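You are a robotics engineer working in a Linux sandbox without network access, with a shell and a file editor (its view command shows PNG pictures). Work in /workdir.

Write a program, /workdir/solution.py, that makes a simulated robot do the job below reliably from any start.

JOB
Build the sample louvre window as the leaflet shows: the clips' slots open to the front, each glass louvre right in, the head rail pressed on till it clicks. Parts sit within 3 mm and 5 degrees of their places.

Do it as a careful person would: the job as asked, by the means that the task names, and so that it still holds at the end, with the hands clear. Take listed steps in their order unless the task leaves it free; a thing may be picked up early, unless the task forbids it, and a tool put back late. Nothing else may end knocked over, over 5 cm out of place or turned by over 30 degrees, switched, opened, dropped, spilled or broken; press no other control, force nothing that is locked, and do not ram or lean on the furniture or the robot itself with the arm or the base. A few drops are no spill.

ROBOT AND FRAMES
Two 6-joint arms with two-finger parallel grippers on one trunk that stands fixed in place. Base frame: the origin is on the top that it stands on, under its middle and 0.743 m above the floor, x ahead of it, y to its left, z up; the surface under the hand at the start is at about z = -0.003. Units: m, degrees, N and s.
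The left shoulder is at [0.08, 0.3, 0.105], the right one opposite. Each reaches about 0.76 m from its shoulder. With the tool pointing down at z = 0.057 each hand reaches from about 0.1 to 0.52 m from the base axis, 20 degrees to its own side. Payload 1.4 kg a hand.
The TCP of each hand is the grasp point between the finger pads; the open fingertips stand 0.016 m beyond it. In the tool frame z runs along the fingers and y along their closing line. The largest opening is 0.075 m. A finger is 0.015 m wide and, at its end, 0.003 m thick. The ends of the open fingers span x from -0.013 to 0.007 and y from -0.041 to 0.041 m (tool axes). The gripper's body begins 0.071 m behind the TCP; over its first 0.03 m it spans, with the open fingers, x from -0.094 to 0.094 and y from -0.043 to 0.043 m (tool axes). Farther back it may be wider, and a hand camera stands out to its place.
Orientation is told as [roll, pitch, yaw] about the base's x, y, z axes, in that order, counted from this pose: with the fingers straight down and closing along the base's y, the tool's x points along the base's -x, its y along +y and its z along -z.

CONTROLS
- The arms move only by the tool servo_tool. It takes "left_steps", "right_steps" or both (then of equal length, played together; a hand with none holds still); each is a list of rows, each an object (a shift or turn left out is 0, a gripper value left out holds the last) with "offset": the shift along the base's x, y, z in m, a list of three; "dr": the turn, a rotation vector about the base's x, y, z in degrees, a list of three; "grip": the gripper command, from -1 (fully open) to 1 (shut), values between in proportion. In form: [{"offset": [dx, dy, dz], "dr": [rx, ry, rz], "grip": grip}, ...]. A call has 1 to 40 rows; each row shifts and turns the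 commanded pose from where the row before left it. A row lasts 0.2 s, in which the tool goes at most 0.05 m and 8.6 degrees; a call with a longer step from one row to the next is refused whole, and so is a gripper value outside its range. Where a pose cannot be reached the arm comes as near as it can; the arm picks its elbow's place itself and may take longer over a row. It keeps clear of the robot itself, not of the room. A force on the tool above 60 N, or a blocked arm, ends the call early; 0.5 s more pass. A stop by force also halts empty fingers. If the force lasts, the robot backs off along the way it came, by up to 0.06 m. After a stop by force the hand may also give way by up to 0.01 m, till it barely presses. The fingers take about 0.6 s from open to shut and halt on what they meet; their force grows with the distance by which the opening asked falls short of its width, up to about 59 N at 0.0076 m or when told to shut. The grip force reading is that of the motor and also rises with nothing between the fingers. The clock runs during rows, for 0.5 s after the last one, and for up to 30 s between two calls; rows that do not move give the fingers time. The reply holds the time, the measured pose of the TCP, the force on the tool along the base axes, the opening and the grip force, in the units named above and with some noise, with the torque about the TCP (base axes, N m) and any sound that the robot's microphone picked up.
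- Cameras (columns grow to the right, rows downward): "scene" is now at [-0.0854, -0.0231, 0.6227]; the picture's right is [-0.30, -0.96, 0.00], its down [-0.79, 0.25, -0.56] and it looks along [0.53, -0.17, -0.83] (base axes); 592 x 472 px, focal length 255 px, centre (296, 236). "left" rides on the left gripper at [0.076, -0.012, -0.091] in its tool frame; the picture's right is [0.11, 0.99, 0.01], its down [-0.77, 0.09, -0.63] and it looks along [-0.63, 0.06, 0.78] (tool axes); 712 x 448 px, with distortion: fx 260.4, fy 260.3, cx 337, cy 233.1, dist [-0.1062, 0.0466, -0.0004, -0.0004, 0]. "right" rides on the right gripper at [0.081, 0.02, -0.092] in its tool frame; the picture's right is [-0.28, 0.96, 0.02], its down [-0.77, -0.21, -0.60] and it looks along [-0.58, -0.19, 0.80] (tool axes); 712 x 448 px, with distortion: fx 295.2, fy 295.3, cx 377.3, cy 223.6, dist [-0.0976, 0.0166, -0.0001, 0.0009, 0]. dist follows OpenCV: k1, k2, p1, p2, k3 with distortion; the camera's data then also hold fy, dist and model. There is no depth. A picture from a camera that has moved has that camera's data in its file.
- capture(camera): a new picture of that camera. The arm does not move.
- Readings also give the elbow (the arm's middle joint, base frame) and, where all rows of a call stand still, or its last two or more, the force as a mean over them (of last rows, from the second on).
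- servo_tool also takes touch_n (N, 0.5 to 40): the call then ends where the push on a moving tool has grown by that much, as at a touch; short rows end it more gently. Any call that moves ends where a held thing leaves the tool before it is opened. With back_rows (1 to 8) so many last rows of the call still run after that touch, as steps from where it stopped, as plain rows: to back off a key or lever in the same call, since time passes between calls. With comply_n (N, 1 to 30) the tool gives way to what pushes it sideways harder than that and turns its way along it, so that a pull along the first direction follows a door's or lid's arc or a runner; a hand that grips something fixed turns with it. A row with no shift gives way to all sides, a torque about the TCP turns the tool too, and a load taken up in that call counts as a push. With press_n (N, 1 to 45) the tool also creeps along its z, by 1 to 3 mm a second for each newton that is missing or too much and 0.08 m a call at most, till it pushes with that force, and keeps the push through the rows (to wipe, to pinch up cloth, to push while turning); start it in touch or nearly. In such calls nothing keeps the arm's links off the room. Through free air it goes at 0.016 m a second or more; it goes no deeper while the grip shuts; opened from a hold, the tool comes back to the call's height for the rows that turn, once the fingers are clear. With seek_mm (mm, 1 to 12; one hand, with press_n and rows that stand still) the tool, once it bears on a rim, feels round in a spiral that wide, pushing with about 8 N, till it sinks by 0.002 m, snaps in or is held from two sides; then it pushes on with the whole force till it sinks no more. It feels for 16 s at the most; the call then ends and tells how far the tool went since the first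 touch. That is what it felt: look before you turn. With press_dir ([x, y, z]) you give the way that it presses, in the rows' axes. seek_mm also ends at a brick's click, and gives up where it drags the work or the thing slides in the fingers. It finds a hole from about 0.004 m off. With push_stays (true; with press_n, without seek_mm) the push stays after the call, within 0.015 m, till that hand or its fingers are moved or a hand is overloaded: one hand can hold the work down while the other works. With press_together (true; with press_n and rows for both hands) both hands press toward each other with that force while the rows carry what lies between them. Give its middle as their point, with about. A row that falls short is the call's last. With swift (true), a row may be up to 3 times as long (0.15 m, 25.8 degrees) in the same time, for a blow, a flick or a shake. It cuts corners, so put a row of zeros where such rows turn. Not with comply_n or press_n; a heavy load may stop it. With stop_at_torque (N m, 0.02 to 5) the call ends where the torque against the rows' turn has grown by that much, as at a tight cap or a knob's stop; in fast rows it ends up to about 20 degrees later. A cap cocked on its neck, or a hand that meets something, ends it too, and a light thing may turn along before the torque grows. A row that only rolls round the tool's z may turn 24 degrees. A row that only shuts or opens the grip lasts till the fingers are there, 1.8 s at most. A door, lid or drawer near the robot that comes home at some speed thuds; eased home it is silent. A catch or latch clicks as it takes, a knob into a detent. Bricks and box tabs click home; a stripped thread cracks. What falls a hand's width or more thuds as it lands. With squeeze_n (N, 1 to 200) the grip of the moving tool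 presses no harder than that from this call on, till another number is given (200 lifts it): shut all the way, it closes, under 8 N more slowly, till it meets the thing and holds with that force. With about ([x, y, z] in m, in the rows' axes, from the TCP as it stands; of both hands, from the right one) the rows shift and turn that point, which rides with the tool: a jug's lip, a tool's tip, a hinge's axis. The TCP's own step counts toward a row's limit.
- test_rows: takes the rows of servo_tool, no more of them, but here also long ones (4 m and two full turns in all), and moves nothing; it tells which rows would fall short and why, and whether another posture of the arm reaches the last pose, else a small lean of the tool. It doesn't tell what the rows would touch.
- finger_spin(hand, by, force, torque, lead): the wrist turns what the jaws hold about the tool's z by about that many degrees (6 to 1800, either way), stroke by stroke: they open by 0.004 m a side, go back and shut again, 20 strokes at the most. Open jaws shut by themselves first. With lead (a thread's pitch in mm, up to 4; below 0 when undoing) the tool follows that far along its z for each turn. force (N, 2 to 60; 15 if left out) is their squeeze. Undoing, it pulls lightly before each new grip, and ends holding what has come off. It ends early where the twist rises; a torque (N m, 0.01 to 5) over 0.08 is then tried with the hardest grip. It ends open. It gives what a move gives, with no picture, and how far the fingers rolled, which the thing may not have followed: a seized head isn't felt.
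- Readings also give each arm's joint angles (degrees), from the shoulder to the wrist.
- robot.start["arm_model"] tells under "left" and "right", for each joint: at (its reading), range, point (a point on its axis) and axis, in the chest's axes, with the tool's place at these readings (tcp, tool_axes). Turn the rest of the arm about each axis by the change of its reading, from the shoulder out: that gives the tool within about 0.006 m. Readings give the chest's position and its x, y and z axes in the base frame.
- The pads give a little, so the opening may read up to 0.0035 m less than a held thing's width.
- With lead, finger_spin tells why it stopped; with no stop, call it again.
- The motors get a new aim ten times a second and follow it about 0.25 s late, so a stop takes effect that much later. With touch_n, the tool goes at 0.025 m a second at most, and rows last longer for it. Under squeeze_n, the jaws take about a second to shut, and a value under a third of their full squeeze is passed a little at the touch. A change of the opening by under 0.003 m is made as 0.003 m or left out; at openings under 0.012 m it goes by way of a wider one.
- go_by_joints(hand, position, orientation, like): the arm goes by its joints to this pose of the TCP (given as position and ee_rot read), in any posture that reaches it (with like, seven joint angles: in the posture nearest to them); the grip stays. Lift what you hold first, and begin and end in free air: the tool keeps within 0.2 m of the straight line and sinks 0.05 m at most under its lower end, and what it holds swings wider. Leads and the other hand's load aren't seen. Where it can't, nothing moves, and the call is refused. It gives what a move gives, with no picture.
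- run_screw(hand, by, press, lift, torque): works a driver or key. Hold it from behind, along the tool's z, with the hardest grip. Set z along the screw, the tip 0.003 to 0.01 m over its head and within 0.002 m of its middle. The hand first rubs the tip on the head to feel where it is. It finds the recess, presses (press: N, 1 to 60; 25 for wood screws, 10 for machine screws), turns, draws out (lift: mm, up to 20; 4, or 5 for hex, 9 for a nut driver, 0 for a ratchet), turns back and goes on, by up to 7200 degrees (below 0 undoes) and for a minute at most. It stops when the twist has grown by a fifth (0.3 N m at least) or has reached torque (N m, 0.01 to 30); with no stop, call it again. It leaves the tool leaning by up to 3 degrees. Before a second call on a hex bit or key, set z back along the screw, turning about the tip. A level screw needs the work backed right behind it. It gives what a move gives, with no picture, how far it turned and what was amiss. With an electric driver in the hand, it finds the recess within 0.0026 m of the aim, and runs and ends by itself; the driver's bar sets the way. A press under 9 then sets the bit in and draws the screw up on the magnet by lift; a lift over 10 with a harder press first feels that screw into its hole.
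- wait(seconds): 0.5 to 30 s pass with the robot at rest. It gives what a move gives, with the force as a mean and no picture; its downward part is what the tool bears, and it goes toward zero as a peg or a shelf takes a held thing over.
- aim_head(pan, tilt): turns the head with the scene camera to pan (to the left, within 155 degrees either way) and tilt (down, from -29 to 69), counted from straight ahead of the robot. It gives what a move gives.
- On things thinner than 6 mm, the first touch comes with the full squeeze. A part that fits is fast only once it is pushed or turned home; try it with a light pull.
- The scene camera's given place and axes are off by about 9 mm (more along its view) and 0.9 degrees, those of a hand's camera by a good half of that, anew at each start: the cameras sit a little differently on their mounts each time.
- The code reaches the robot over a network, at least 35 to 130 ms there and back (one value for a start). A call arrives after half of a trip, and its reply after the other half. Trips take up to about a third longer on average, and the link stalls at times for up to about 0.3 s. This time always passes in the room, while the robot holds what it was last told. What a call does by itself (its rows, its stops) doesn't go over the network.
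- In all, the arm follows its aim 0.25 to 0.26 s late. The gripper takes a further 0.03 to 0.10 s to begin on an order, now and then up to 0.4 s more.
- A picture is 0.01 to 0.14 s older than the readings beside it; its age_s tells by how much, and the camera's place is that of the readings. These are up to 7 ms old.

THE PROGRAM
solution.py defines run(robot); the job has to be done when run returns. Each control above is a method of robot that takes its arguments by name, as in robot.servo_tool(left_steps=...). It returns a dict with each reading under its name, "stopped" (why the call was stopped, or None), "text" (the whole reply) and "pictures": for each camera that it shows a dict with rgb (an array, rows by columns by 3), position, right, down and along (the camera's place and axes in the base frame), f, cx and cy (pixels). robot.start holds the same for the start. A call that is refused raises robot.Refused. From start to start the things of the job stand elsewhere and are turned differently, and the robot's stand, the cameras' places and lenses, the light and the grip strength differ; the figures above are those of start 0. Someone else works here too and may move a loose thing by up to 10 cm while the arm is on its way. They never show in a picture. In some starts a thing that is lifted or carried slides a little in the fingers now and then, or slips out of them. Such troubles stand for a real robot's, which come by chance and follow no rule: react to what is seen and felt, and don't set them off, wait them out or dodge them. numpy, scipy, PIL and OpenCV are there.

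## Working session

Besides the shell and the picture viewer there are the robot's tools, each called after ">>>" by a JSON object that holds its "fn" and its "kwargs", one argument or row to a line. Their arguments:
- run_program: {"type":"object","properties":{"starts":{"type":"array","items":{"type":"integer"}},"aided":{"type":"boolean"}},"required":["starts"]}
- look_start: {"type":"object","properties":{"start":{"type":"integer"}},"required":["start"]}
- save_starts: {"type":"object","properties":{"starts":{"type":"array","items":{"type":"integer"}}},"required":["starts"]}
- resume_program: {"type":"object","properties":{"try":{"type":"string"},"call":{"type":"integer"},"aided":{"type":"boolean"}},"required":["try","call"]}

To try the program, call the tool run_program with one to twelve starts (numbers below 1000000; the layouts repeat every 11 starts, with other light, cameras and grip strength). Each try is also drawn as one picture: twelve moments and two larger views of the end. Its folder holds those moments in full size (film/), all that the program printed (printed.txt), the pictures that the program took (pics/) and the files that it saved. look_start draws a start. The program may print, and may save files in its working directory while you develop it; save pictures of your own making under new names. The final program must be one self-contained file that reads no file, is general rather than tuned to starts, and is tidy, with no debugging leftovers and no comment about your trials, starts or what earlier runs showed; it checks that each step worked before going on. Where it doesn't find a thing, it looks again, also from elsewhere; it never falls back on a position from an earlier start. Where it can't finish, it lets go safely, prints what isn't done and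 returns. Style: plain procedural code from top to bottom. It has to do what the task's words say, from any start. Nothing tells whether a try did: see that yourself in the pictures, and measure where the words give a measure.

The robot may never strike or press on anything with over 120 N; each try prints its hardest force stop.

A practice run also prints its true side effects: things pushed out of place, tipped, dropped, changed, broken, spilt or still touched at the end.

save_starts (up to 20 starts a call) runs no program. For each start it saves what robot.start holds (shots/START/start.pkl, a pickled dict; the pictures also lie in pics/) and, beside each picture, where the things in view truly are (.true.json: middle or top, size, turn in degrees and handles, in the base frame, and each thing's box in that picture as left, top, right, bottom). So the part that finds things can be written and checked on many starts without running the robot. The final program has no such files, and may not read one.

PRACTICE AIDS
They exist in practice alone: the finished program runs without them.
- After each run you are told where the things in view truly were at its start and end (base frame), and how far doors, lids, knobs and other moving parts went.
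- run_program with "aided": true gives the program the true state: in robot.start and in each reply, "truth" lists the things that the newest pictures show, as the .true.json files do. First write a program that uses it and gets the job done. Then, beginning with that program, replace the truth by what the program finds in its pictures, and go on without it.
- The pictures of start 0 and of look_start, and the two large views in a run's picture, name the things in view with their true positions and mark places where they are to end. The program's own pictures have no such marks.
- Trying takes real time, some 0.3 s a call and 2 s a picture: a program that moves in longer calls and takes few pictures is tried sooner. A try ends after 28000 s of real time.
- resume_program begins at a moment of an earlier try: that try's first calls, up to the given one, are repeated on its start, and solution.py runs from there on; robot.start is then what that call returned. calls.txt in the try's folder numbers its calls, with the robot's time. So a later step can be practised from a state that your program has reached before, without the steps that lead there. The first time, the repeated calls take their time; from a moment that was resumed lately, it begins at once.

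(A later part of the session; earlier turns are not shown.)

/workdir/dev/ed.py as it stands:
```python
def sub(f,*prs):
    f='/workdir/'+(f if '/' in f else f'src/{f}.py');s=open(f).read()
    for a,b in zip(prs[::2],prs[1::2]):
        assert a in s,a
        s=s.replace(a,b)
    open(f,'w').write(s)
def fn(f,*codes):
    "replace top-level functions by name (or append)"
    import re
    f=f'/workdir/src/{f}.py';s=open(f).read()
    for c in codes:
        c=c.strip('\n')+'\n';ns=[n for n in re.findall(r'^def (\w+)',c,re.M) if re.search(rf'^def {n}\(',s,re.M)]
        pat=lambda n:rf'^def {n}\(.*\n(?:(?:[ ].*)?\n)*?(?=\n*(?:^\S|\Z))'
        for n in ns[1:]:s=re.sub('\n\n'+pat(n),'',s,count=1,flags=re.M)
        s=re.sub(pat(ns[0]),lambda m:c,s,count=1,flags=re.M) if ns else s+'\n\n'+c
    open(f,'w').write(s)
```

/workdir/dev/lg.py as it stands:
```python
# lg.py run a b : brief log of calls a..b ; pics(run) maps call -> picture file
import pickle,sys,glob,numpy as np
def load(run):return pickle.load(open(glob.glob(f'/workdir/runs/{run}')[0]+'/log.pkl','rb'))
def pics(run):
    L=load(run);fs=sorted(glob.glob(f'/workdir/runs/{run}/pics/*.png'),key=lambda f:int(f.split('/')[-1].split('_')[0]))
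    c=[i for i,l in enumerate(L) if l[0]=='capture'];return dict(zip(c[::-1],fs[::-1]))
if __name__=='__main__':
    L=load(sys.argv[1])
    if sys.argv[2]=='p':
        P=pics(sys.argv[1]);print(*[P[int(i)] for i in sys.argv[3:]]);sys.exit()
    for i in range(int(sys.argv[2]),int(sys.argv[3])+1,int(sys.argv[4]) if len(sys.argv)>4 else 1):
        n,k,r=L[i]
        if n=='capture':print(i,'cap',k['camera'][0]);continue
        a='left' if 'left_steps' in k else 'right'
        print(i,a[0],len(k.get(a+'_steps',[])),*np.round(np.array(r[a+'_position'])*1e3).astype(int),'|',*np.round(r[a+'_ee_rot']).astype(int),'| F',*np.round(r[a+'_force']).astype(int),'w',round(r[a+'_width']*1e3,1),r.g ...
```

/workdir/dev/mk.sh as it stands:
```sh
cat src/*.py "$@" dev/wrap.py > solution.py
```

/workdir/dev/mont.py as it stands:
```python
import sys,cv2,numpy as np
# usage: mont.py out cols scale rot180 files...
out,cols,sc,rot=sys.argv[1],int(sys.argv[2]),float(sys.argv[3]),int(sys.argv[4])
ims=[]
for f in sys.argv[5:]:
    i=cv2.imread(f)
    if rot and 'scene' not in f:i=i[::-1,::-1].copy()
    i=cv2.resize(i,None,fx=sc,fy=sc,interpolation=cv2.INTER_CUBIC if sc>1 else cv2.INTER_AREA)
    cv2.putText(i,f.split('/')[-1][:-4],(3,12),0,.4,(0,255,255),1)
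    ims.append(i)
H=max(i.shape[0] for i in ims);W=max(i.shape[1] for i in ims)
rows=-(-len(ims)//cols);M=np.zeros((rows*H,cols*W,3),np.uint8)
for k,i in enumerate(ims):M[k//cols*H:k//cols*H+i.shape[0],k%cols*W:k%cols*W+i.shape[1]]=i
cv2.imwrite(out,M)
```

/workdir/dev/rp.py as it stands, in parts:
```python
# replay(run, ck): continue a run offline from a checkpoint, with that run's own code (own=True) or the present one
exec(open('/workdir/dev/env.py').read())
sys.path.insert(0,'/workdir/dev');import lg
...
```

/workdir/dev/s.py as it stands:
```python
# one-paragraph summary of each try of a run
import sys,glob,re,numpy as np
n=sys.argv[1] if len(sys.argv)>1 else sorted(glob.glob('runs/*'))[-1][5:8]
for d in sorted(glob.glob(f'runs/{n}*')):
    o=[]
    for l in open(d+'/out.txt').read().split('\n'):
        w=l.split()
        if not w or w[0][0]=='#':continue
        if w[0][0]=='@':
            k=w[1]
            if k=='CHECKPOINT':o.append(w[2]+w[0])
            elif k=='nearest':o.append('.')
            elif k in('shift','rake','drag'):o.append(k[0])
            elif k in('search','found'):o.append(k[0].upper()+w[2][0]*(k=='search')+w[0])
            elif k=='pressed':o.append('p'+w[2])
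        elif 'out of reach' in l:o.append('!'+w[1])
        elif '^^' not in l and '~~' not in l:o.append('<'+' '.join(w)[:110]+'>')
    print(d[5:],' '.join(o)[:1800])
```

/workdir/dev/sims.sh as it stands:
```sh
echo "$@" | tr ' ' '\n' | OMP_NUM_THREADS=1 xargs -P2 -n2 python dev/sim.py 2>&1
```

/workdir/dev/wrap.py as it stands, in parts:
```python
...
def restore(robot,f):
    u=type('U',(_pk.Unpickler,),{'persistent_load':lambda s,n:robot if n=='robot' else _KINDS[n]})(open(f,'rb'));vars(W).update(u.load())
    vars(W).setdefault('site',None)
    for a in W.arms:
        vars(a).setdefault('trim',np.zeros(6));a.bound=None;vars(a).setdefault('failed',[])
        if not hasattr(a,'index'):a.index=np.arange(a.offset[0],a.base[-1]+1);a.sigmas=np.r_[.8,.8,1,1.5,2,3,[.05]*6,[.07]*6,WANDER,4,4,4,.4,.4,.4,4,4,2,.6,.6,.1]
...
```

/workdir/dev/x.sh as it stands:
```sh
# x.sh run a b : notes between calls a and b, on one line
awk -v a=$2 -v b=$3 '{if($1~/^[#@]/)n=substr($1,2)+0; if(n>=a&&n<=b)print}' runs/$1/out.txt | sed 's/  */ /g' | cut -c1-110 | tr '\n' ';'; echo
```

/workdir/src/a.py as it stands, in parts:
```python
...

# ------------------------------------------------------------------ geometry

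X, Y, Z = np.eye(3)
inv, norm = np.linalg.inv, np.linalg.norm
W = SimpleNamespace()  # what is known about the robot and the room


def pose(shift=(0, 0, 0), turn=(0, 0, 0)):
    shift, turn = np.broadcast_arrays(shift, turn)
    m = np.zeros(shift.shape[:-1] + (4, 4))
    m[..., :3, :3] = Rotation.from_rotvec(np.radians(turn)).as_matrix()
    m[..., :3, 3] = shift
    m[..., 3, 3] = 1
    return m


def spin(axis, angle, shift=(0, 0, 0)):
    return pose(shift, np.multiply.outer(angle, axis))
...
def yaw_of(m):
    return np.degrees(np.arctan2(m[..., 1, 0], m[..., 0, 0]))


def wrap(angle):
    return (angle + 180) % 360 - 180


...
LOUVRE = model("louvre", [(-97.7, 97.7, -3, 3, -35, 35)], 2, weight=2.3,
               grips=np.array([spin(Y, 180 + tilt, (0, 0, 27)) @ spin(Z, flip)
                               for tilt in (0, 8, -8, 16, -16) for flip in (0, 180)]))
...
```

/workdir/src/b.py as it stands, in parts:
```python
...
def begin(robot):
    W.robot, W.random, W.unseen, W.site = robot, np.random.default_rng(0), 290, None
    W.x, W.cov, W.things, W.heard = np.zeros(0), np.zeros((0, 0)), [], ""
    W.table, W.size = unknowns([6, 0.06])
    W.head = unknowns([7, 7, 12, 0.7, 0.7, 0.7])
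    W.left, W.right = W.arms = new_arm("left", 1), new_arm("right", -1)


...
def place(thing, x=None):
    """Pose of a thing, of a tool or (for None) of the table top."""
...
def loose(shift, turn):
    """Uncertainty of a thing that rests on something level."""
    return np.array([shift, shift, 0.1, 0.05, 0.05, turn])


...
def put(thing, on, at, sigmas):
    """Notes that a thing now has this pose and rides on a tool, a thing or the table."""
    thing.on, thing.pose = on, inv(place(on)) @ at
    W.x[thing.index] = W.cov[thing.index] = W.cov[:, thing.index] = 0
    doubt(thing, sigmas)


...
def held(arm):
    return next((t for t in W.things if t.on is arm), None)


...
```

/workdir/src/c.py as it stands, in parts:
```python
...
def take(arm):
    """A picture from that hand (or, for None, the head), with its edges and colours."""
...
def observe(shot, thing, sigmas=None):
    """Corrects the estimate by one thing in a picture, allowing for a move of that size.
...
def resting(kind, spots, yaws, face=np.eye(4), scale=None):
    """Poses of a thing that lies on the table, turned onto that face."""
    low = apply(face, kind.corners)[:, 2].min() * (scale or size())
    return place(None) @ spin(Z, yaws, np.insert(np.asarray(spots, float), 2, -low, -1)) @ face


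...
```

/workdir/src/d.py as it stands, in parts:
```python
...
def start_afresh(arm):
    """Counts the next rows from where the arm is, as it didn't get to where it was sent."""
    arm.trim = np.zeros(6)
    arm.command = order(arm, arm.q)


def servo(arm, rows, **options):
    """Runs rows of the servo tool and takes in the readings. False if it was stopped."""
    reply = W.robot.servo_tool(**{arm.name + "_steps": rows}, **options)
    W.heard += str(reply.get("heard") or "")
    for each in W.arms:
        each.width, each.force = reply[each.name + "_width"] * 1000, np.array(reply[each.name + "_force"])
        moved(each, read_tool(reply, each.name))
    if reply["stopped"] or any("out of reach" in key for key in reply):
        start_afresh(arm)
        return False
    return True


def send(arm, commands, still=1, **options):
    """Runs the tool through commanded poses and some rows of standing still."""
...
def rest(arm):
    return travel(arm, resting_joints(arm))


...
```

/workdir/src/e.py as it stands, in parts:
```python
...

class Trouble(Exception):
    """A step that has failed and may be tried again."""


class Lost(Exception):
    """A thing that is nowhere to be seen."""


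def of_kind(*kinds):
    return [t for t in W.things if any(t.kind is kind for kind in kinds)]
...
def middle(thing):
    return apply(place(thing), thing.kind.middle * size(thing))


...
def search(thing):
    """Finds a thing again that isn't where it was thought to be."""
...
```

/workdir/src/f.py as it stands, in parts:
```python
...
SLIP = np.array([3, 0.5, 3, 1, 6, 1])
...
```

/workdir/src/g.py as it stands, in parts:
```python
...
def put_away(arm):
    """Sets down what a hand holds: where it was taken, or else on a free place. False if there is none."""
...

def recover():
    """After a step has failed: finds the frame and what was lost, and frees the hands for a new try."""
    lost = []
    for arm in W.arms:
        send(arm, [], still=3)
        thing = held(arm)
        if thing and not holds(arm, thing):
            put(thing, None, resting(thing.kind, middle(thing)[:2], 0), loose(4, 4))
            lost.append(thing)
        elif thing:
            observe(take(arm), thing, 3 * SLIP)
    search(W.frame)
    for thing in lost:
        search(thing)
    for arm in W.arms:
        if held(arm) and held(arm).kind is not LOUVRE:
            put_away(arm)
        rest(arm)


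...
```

```bash
cd /workdir && cat runs/*/out.txt | grep '!!' | sed 's/^ *!! [0-9]* //; s/[0-9.]\+/N/g' | sort | uniq -c | sort -rn | cut -c1-170; for f in runs/0[234]*/out.txt; do awk -v f=$f '/ grip /{gsub(/[\[\]]/," "); if(($3*$3+$5*$5)>40||$7*$7>9)printf "%s %s %s %s %s; ", substr(f,6,11),$1,$3,$5,$7} /^ *#[0-9]+ . (left|right|louvre)/{s=substr($NF,2)+0; m=substr($(NF-2),2)+0; if(s>150&&m>0.55)printf "%s %s %s %s %s; ", substr(f,6,11),$1,$2,$3,$NF}' $f; done | cut -c1-2500
```

```text
     83 ['right hand out of reach, approached as far as the arm can']
     76 ["right joints allow a turn about the tool's z of"]
     51 ["left joints allow a turn about the tool's z of"]
     13 ['the right forearm leant on something, up to N N']
     13 ['snap']
      6 ['thud']
      5 ['left hand out of reach, approached as far as the arm can']
      3 ['stopped in row N (right hand): the force on the tool passed its limit at N N (the readings are from after the stop); the commanded pose is now the me', 'stopped
      2 ['stopped in row N (right hand): the arm was blocked (forearm on something outside); the commanded pose is now the measured one', "right joints allow a turn about
      1 ['thud, thud']
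      1 ['right hand out of reach, approached as far as the arm can', 'the right forearm leant on something, up to N N']
020_start22 @38 1.45 3.06 3.36; 022_start33 @59 -2.1 0.53 3.57; 022_start33 @159 -2.24 -0.31 3.28; 022_start33 @345 0.32 -1.49 3.37; 022_start43 #119 l right s169; 025_start33 @0 1.17 14.22 144.31; 028_start45 #373 l louvre165 s191; 028_start45 @449 -8.04 -4.37 -0.7; 028_start47 @449 -8.72 -5.26 1.21; 036_start44 #218 l right s396; 036_start44 @446 1.04 -7.21 1.29; 036_start46 #138 r right s160; 037_start46 #87 l left s174; 040_start46 #303 r left s156; 040_start46 @308 -7.25 -1.67 0.47; 040_start50 @139 0.28 -0.28 -3.19; 040_start50 @168 -1.71 -0.11 3.79; 040_start50 #452 r left s572; 040_start52 #356 l right s273; 040_start52 #364 r right s253; 040_start52 #365 l right s389; 
```

```bash
cd /workdir && cat > /tmp/e1.py <<'E'
import sys;sys.path.insert(0,'/workdir/dev')
from ed import *
sub('e','''class Trouble(Exception):
    """A step that has failed and may be tried again."""


class Lost(Exception):
    """A thing that is nowhere to be seen."""


''','')
sub('a','''# ------------------------------------------------------------------ geometry

X, Y, Z = np.eye(3)
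inv, norm = np.linalg.inv, np.linalg.norm
W = SimpleNamespace()  # what is known about the robot and the room
''','''X, Y, Z = np.eye(3)
inv, norm = np.linalg.inv, np.linalg.norm
W = SimpleNamespace()  # what is known about the robot and the room


class Trouble(Exception):
    """A step that has failed and may be tried again."""


class Lost(Exception):
    """A thing that is nowhere to be seen."""


# ------------------------------------------------------------------ geometry
''')
sub('b','W.x, W.cov, W.things, W.heard = np.zeros(0), np.zeros((0, 0)), [], ""','W.x, W.cov, W.things, W.fallen, W.heard = np.zeros(0), np.zeros((0, 0)), [], [], ""')
sub('d','''    if reply["stopped"] or any("out of reach" in key for key in reply):
        start_afresh(arm)
        return False
    return True
''','''    short = reply["stopped"] or any("out of reach" in key for key in reply)
    if short:
        start_afresh(arm)
    for thing in filter(None, map(held, W.arms)):
        if thing.on.width < 1:
            put(thing, None, resting(thing.kind, middle(thing)[:2], yaw_of(place(thing))), loose(4, 4))
            W.fallen.append(thing)
            raise Trouble("the " + thing.kind.name + " slipped out of the fingers")
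    return not short
''')
fn('g','''
def recover():
    """After a step has failed: finds what has fallen and the frame, and frees the hands for a new try."""
    for arm in W.arms:
        send(arm, [], still=3)
        if held(arm):
            observe(take(arm), held(arm), 3 * SLIP)
    search(W.frame)
    while W.fallen:
        search(W.fallen.pop())
    for arm in W.arms:
        if held(arm) and held(arm).kind is not LOUVRE:
            put_away(arm)
        rest(arm)
''')
sub('dev/wrap.py',"vars(W).setdefault('site',None)","vars(W).setdefault('site',None);vars(W).setdefault('fallen',[])")
E
python3 /tmp/e1.py; grep -h "picked louvre" runs/0[34]*/out.txt | awk '{print $4}' | sort -n | sed -n '1p;$p'; sh dev/mk.sh dev/t0.py; sh dev/sims.sh 0 3 6 5 | cut -c1-100
```

```text
5.1000000000000005
6.2
6 ok {'rows': 2341, 'shift': 4, 'drag': 1, 'level': 4, 'rake': 1} 14 s
   LIMIT -4.3 ['job', 'fit_rail', 'fetch', 'pick', 'approach', 'approach', 'glide', 'follow']
0 ok {'rows': 2333, 'drag': 1, 'level': 4, 'shift': 5} 14 s
5 ok {'rows': 2553, 'drag': 1, 'shift': 8, 'level': 4} 22 s
3 ok {'rows': 2781, 'shift': 9, 'drag': 2, 'level': 4, 'rake': 1} 43 s
```

>>> {"fn": "run_program", "kwargs": {
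  "starts": [50,55,56,57,59,60]
}}

```text
start 50: the program ran to its end; ended at 468 s after 239 calls; force stops 0; side effects: none; picture: runs/041_start50/film.png
truly, at the start (base frame, m): louvre frame middle [0.376, -0.174, 0.092], turned -161.0 degrees; left blade clip middle [0.561, -0.319, 0.013], turned 125.0 degrees; right blade clip middle [0.23, -0.11, 0.013], turned 132.0 degrees; glass louvre middle [0.323, 0.215, 0.036], turned 136.0 degrees; left blade clip middle [0.145, -0.129, 0.013], turned -83.0 degrees; right blade clip middle [0.488, -0.472, 0.013], turned 99.0 degrees; glass louvre middle [0.297, 0.188, 0.036], turned 136.0 degrees; left blade clip middle [0.127, -0.046, 0.013], turned -104.0 degrees; right blade clip middle [0.623, -0.405, 0.013], turned -46.0 degrees; glass louvre middle [0.271, 0.161, 0.036], turned 136.0 degrees; left blade clip middle [0.223, 0.024, 0.013], turned 152.0 degrees; right blade clip middle [0.479, -0.405, 0.013], turned -46.0 degrees; glass louvre middle [0.245, 0.135, 0.036], turned 136.0 degrees; head rail middle [0.663, -0.294, 0.006], turned 120.0 degrees; leaflet middle [0.378, -0.605, 0.124], turned 135.0 degrees; blade stand middle [0.284, 0.175, 0.006], turned 136.0 degrees
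truly, at the end (base frame, m): louvre frame middle [0.365, -0.137, 0.092], turned -149.0 degrees; left blade clip middle [0.452, -0.086, 0.044], turned -148.0 degrees; right blade clip middle [0.278, -0.188, 0.083], turned -149.0 degrees; glass louvre middle [0.323, 0.215, 0.036], turned 136.0 degrees; left blade clip middle [0.145, -0.129, 0.013], turned -83.0 degrees; right blade clip middle [0.279, -0.189, 0.044], turned -151.0 degrees; glass louvre middle [0.297, 0.188, 0.036], turned 136.0 degrees; left blade clip middle [0.127, -0.046, 0.013], turned -104.0 degrees; right blade clip middle [0.623, -0.405, 0.013], turned -46.0 degrees; glass louvre middle [0.256, 0.114, 0.022], turned 130.0 degrees; left blade clip middle [0.451, -0.086, 0.083], turned -150.0 degrees; right blade clip middle [0.479, -0.405, 0.013], turned -46.0 degrees; glass louvre middle [0.358, -0.125, 0.05], turned 31.0 degrees; head rail middle [0.663, -0.294, 0.006], turned 120.0 degrees; blade stand middle [0.284, 0.175, 0.006], turned 136.0 degrees; leaflet middle [0.378, -0.605, 0.124], turned 135.0 degrees

start 55: the program ran to its end; ended at 967 s after 531 calls; force stops 0; side effects: none; picture: runs/041_start55/film.png
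truly, at the start (base frame, m): louvre frame middle [0.323, -0.165, 0.094], turned -154.0 degrees; left blade clip middle [0.518, -0.406, 0.016], turned -76.0 degrees; right blade clip middle [0.069, -0.081, 0.016], turned 124.0 degrees; glass louvre middle [0.33, 0.125, 0.038], turned 129.0 degrees; left blade clip middle [0.12, -0.133, 0.016], turned 130.0 degrees; right blade clip middle [0.395, -0.431, 0.016], turned -87.0 degrees; glass louvre middle [0.301, 0.102, 0.038], turned 129.0 degrees; left blade clip middle [0.107, 0.095, 0.016], turned -42.0 degrees; right blade clip middle [0.165, -0.047, 0.016], turned -6.0 degrees; glass louvre middle [0.273, 0.079, 0.038], turned 129.0 degrees; left blade clip middle [0.415, -0.51, 0.016], turned 135.0 degrees; right blade clip middle [0.367, -0.327, 0.016], turned 93.0 degrees; glass louvre middle [0.245, 0.056, 0.038], turned 129.0 degrees; head rail middle [0.605, -0.337, 0.009], turned 111.0 degrees; leaflet middle [0.264, -0.601, 0.129], turned 128.0 degrees; blade stand middle [0.287, 0.09, 0.009], turned 129.0 degrees
truly, at the end (base frame, m): louvre frame middle [0.366, -0.12, 0.094], turned -150.0 degrees; left blade clip middle [0.452, -0.07, 0.161], turned -149.0 degrees; right blade clip middle [0.281, -0.171, 0.085], turned -151.0 degrees; glass louvre middle [0.36, -0.108, 0.052], turned -150.0 degrees; left blade clip middle [0.452, -0.07, 0.123], turned -150.0 degrees; right blade clip middle [0.281, -0.171, 0.161], turned -151.0 degrees; glass louvre middle [0.36, -0.108, 0.09], turned -149.0 degrees; left blade clip middle [0.452, -0.07, 0.085], turned -149.0 degrees; right blade clip middle [0.281, -0.171, 0.123], turned -150.0 degrees; glass louvre middle [0.36, -0.108, 0.128], turned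 -150.0 degrees; left blade clip middle [0.452, -0.07, 0.046], turned -150.0 degrees; right blade clip middle [0.281, -0.171, 0.046], turned -151.0 degrees; glass louvre middle [0.36, -0.108, 0.167], turned -150.0 degrees; head rail middle [0.366, -0.12, 0.194], turned -150.0 degrees; blade stand middle [0.287, 0.09, 0.009], turned 129.0 degrees; leaflet middle [0.264, -0.601, 0.129], turned 128.0 degrees

start 56: the program ran to its end; ended at 1050 s after 588 calls; force stops 0; side effects: none; picture: runs/041_start56/film.png
truly, at the start (base frame, m): louvre frame middle [0.349, -0.213, 0.093], turned 141.0 degrees; left blade clip middle [0.62, -0.27, 0.017], turned 45.0 degrees; right blade clip middle [0.699, -0.33, 0.017], turned -64.0 degrees; glass louvre middle [0.239, 0.205, 0.039], turned 141.0 degrees; left blade clip middle [0.352, 0.044, 0.017], turned -70.0 degrees; right blade clip middle [0.211, 0.011, 0.017], turned 125.0 degrees; glass louvre middle [0.217, 0.177, 0.039], turned 141.0 degrees; left blade clip middle [0.541, -0.288, 0.017], turned -176.0 degrees; right blade clip middle [0.205, -0.112, 0.017], turned 156.0 degrees; glass louvre middle [0.195, 0.15, 0.039], turned 141.0 degrees; left blade clip middle [0.105, -0.019, 0.017], turned 157.0 degrees; right blade clip middle [0.627, -0.396, 0.017], turned 139.0 degrees; glass louvre middle [0.173, 0.122, 0.039], turned 141.0 degrees; head rail middle [0.737, -0.149, 0.01], turned -73.0 degrees; blade stand middle [0.206, 0.163, 0.011], turned 141.0 degrees; leaflet middle [0.493, -0.552, 0.142], turned 141.0 degrees
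truly, at the end (base frame, m): louvre frame middle [0.348, -0.136, 0.093], turned -151.0 degrees; left blade clip middle [0.432, -0.09, 0.158], turned -151.0 degrees; right blade clip middle [0.264, -0.183, 0.158], turned -153.0 degrees; glass louvre middle [0.343, -0.124, 0.089], turned -151.0 degrees; left blade clip middle [0.432, -0.09, 0.121], turned -151.0 degrees; right blade clip middle [0.264, -0.182, 0.121], turned -151.0 degrees; glass louvre middle [0.342, -0.124, 0.052], turned -151.0 degrees; left blade clip middle [0.432, -0.09, 0.047], turned -151.0 degrees; right blade clip middle [0.264, -0.183, 0.084], turned -152.0 degrees; glass louvre middle [0.342, -0.124, 0.126], turned -151.0 degrees; left blade clip middle [0.433, -0.09, 0.084], turned -151.0 degrees; right blade clip middle [0.264, -0.182, 0.047], turned -151.0 degrees; glass louvre middle [0.342, -0.124, 0.163], turned -151.0 degrees; head rail middle [0.348, -0.136, 0.19], turned -151.0 degrees; blade stand middle [0.206, 0.163, 0.011], turned 141.0 degrees; leaflet middle [0.493, -0.552, 0.142], turned 141.0 degrees

start 57: the program ran to its end; ended at 905 s after 512 calls; force stops 0; side effects: none; picture: runs/041_start57/film.png
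truly, at the start (base frame, m): louvre frame middle [0.31, -0.101, 0.092], turned -129.0 degrees; left blade clip middle [0.571, -0.282, 0.017], turned 13.0 degrees; right blade clip middle [0.197, 0.025, 0.017], turned -53.0 degrees; glass louvre middle [0.305, 0.206, 0.038], turned 124.0 degrees; left blade clip middle [0.63, -0.231, 0.017], turned 149.0 degrees; right blade clip middle [0.568, -0.392, 0.017], turned 120.0 degrees; glass louvre middle [0.276, 0.186, 0.038], turned 124.0 degrees; left blade clip middle [0.073, 0.11, 0.017], turned 137.0 degrees; right blade clip middle [0.452, -0.237, 0.017], turned -34.0 degrees; glass louvre middle [0.247, 0.167, 0.038], turned 124.0 degrees; left blade clip middle [0.094, -0.119, 0.017], turned -121.0 degrees; right blade clip middle [0.128, 0.022, 0.017], turned 159.0 degrees; glass louvre middle [0.218, 0.147, 0.038], turned 124.0 degrees; head rail middle [0.647, -0.128, 0.01], turned 154.0 degrees; blade stand middle [0.262, 0.177, 0.01], turned 124.0 degrees; leaflet middle [0.524, -0.554, 0.121], turned 150.0 degrees
truly, at the end (base frame, m): louvre frame middle [0.34, -0.136, 0.092], turned -150.0 degrees; left blade clip middle [0.423, -0.088, 0.12], turned -150.0 degrees; right blade clip middle [0.258, -0.185, 0.046], turned -150.0 degrees; glass louvre middle [0.334, -0.125, 0.162], turned 30.0 degrees; left blade clip middle [0.423, -0.089, 0.156], turned -148.0 degrees; right blade clip middle [0.258, -0.184, 0.083], turned -150.0 degrees; glass louvre middle [0.335, -0.124, 0.125], turned 31.0 degrees; left blade clip middle [0.423, -0.088, 0.083], turned -150.0 degrees; right blade clip middle [0.258, -0.185, 0.156], turned -150.0 degrees; glass louvre middle [0.334, -0.124, 0.088], turned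 30.0 degrees; left blade clip middle [0.422, -0.089, 0.046], turned -149.0 degrees; right blade clip middle [0.259, -0.185, 0.12], turned -151.0 degrees; glass louvre middle [0.333, -0.126, 0.051], turned 30.0 degrees; head rail middle [0.34, -0.136, 0.188], turned -150.0 degrees; blade stand middle [0.261, 0.176, 0.01], turned 124.0 degrees; leaflet middle [0.524, -0.554, 0.121], turned 150.0 degrees

start 59: the program ran to its end; ended at 990 s after 471 calls; force stops 0; side effects: none; picture: runs/041_start59/film.png
truly, at the start (base frame, m): louvre frame middle [0.426, -0.136, 0.106], turned -148.0 degrees; left blade clip middle [0.116, -0.092, 0.02], turned -83.0 degrees; right blade clip middle [0.424, -0.289, 0.02], turned 97.0 degrees; glass louvre middle [0.33, 0.216, 0.045], turned 124.0 degrees; left blade clip middle [0.198, 0.036, 0.02], turned -73.0 degrees; right blade clip middle [0.489, -0.412, 0.02], turned -38.0 degrees; glass louvre middle [0.297, 0.193, 0.045], turned 124.0 degrees; left blade clip middle [0.238, -0.051, 0.02], turned -46.0 degrees; right blade clip middle [0.584, -0.377, 0.02], turned -58.0 degrees; glass louvre middle [0.264, 0.17, 0.045], turned 124.0 degrees; left blade clip middle [0.366, -0.002, 0.02], turned 127.0 degrees; right blade clip middle [0.544, -0.475, 0.02], turned -73.0 degrees; glass louvre middle [0.23, 0.147, 0.045], turned 124.0 degrees; head rail middle [0.661, -0.315, 0.012], turned 97.0 degrees; blade stand middle [0.28, 0.181, 0.013], turned 124.0 degrees; leaflet middle [0.378, -0.553, 0.131], turned 125.0 degrees
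truly, at the end (base frame, m): louvre frame middle [0.344, -0.162, 0.106], turned -155.0 degrees; right blade clip middle [0.245, -0.209, 0.054], turned -157.0 degrees; glass louvre middle [0.339, -0.148, 0.06], turned -155.0 degrees; right blade clip middle [0.244, -0.208, 0.097], turned -155.0 degrees; glass louvre middle [0.339, -0.147, 0.102], turned -155.0 degrees; left blade clip middle [0.444, -0.116, 0.139], turned -155.0 degrees; right blade clip middle [0.584, -0.377, 0.02], turned -58.0 degrees; glass louvre middle [0.339, -0.148, 0.145], turned -155.0 degrees; left blade clip middle [0.417, 0.074, 0.019], turned -53.0 degrees; right blade clip middle [0.245, -0.208, 0.139], turned -157.0 degrees; glass louvre middle [0.23, 0.147, 0.045], turned 124.0 degrees; head rail middle [0.661, -0.315, 0.012], turned 97.0 degrees; blade stand middle [0.28, 0.181, 0.013], turned 124.0 degrees; leaflet middle [0.378, -0.553, 0.131], turned 125.0 degrees

start 60: the program ran to its end; ended at 1075 s after 611 calls; force stops 0; side effects: none; picture: runs/041_start60/film.png
truly, at the start (base frame, m): louvre frame middle [0.34, -0.15, 0.085], turned 165.0 degrees; left blade clip middle [0.572, -0.242, 0.009], turned 176.0 degrees; right blade clip middle [0.659, -0.22, 0.009], turned -13.0 degrees; glass louvre middle [0.339, 0.203, 0.031], turned 130.0 degrees; left blade clip middle [0.189, 0.036, 0.009], turned 6.0 degrees; right blade clip middle [0.145, 0.106, 0.009], turned 147.0 degrees; glass louvre middle [0.312, 0.18, 0.031], turned 130.0 degrees; left blade clip middle [0.677, -0.297, 0.009], turned -71.0 degrees; right blade clip middle [0.514, -0.371, 0.009], turned -67.0 degrees; glass louvre middle [0.285, 0.157, 0.031], turned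 130.0 degrees; left blade clip middle [0.122, -0.087, 0.009], turned -59.0 degrees; right blade clip middle [0.133, -0.028, 0.009], turned 90.0 degrees; glass louvre middle [0.258, 0.135, 0.031], turned 130.0 degrees; head rail middle [0.682, -0.065, 0.003], turned 153.0 degrees; blade stand middle [0.298, 0.169, 0.003], turned 130.0 degrees; leaflet middle [0.446, -0.549, 0.118], turned 143.0 degrees
truly, at the end (base frame, m): louvre frame middle [0.356, -0.144, 0.085], turned -148.0 degrees; left blade clip middle [0.438, -0.094, 0.076], turned -148.0 degrees; right blade clip middle [0.274, -0.195, 0.15], turned -148.0 degrees; glass louvre middle [0.318, 0.154, 0.018], turned 134.0 degrees; left blade clip middle [0.438, -0.094, 0.113], turned -148.0 degrees; right blade clip middle [0.274, -0.195, 0.076], turned -148.0 degrees; glass louvre middle [0.349, -0.132, 0.118], turned -148.0 degrees; left blade clip middle [0.437, -0.094, 0.15], turned -149.0 degrees; right blade clip middle [0.274, -0.195, 0.113], turned -148.0 degrees; glass louvre middle [0.349, -0.132, 0.081], turned -148.0 degrees; left blade clip middle [0.438, -0.094, 0.039], turned -148.0 degrees; right blade clip middle [0.274, -0.196, 0.039], turned -148.0 degrees; glass louvre middle [0.35, -0.132, 0.044], turned -148.0 degrees; head rail middle [0.682, -0.065, 0.003], turned 153.0 degrees; blade stand middle [0.298, 0.169, 0.003], turned 130.0 degrees; leaflet middle [0.446, -0.549, 0.118], turned 143.0 degrees
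```

```bash
cd /workdir && python3 dev/s.py | cut -c1-700; grep -c " off " runs/041*/out.txt
```

```text
041_start50 survey@44 s d frame@72 . L0@104 . R0@133 . G0@162 . L1@194 . R1@224 <!! 232 ['stopped in row 5 (left hand): the held thing left the tool; the commanded pose is now the measured on> <Trying again: the louvre slipped out of the fingers> Sf@234 F@237 Sl@237 <The window is not finished: the louvre is not to be found. Not fitted: head rail, right clip, left clip, left > <cpu 57 real 444 calls 240>
041_start55 survey@37 d d frame@66 . L0@96 . R0@124 . G0@152 . L1@184 s . R1@229 . G1@259 s . L2@301 s . R2@343 . G2@372 s . L3@412 s . R3@452 . G3@481 s . <!! 518 ['snap']> p12 <The window is built.> <cpu 88 real 1206 calls 532>
041_start56 survey@39 s d frame@68 . L0@101 . . <!! 142 ['thud']> R0@145 . G0@173 s . L1@219 . R1@248 . G1@276 s . L2@319 s . R2@362 . G2@390 s . . L3@447 s . R3@492 . G3@522 r Sh@530 F@534 . p12 <!! 579 ['snap']> p40 <The window is built.> <cpu 99 real 1443 calls 589>
041_start57 survey@37 d frame@49 s . L0@97 . R0@126 . G0@154 s . L1@201 . R1@230 . G1@259 s . L2@305 . R2@334 . G2@364 . L3@391 s . R3@432 . G3@462 s . <!! 499 ['snap']> p12 <The window is built.> <cpu 83 real 1104 calls 513>
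041_start59 survey@43 d frame@57 . L0@87 . <!! 112 ['thud']> R0@115 . G0@143 s . L1@188 s . R1@231 . G1@261 s . L2@305 s . R2@350 . G2@378 s <!! 400 ['stopped in row 13 (right hand): the held thing left the tool; the commanded pose is now the measured > <Trying again: the left clip slipped out of the fingers> Sf@402 F@409 Sl@409 <The window is not finished: the left clip is not to be found. Not fitted: head rail, left clip, right clip, lo> <cpu 146 real 1011 calls 472>
041_start60 survey@43 d frame@55 <Trying again: the left clip or the frame is out of place> Sf@70 F@73 d d d d d . L0@191 s . <!! 235 ['thud']> R0@238 . G0@266 . L1@303 s . R1@348 . G1@378 s . L2@424 s . R2@471 . G2@499 s . L3@542 s s . R3@596 <!! 604 ['stopped in row 4 (left hand): the held thing left the tool; the commanded pose is now the measured on> <Trying again: the louvre slipped out of the fingers> Sf@606 F@609 Sl@609 <The window is not finished: the louvre is not to be found. Not fitted: head rail, louvre.> <cpu 108 real 1265 calls 612>
runs/041_start50/out.txt:0
runs/041_start55/out.txt:0
runs/041_start56/out.txt:0
runs/041_start57/out.txt:0
runs/041_start59/out.txt:0
runs/041_start60/out.txt:0
```

```bash
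cd /workdir && python3 dev/lg.py 041_start50 228 234 | cut -c1-70; python3 dev/lg.py 041_start60 601 605 | cut -c1-70; python3 dev/lg.py 041_start59 396 402 | cut -c1-70; sh dev/x.sh 041_start50 225 232 | cut -c1-300; python3 dev/mont.py /tmp/m.png 3 0.7 0 runs/041_start50/film/11* runs/041_start60/film/11* runs/041_start59/film/11* $(python3 dev/lg.py 041_start50 p 235) $(python3 dev/lg.py 041_start60 p 607) $(python3 dev/lg.py 041_start59 p 404)
```

```text
228 l 7 267 155 61 | -1 -2 -40 | F 0 0 1 w 26.4 
229 l 1 267 155 60 | -1 -1 -40 | F 0 0 -1 w 5.5 
230 l 6 268 156 101 | -1 -1 -40 | F 1 0 -3 w 5.1 
231 cap l
232 l 21 285 94 143 | 10 -18 -58 | F 1 -2 1 w 0.0 
233 l 3 284 94 143 | 10 -18 -58 | F 0 0 0 w 0.0 
234 r 3 276 -191 255 | 0 -25 31 | F -1 0 -1 w 58.3 
601 l 1 340 197 54 | 0 -2 -51 | F 0 0 1 w 5.2 
602 l 6 340 199 96 | 0 -2 -50 | F -2 0 -3 w 5.2 
603 cap l
604 l 18 344 136 128 | -2 -18 -35 | F 0 0 0 w 0.0 
605 l 3 344 136 128 | -2 -18 -35 | F 0 0 0 w 0.0 
396 r 7 341 -1 40 | -1 -48 21 | F 1 1 1 w 69.2 
397 r 1 340 -1 39 | -2 -48 21 | F 0 0 0 w 46.2 
398 r 6 342 -3 76 | -2 -47 21 | F -1 0 -2 w 46.2 
399 cap r
400 r 23 388 -18 281 | 6 -51 31 | F 1 0 1 w 0.0 thud
401 l 3 312 233 357 | -1 -52 -14 | F 0 0 0 w 26.0 
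402 r 3 388 -18 281 | 6 -51 31 | F 0 0 0 w 0.0 
 #227 l louvre165 m0.93 n155 s0; @229 picked louvre 5.5 [-0.79 0.73 1.02 -0.29 0.03 -0.02]; #231 l louvre165 m0.62 n155 s5; @231 grip [ 0.99 -0.42 -1.24 1.93 2.11 -0.26]; !! 232 ['stopped in row 5 (left hand): the held thing left the tool; the commanded pose is now the measured o;Trying again: the l
```

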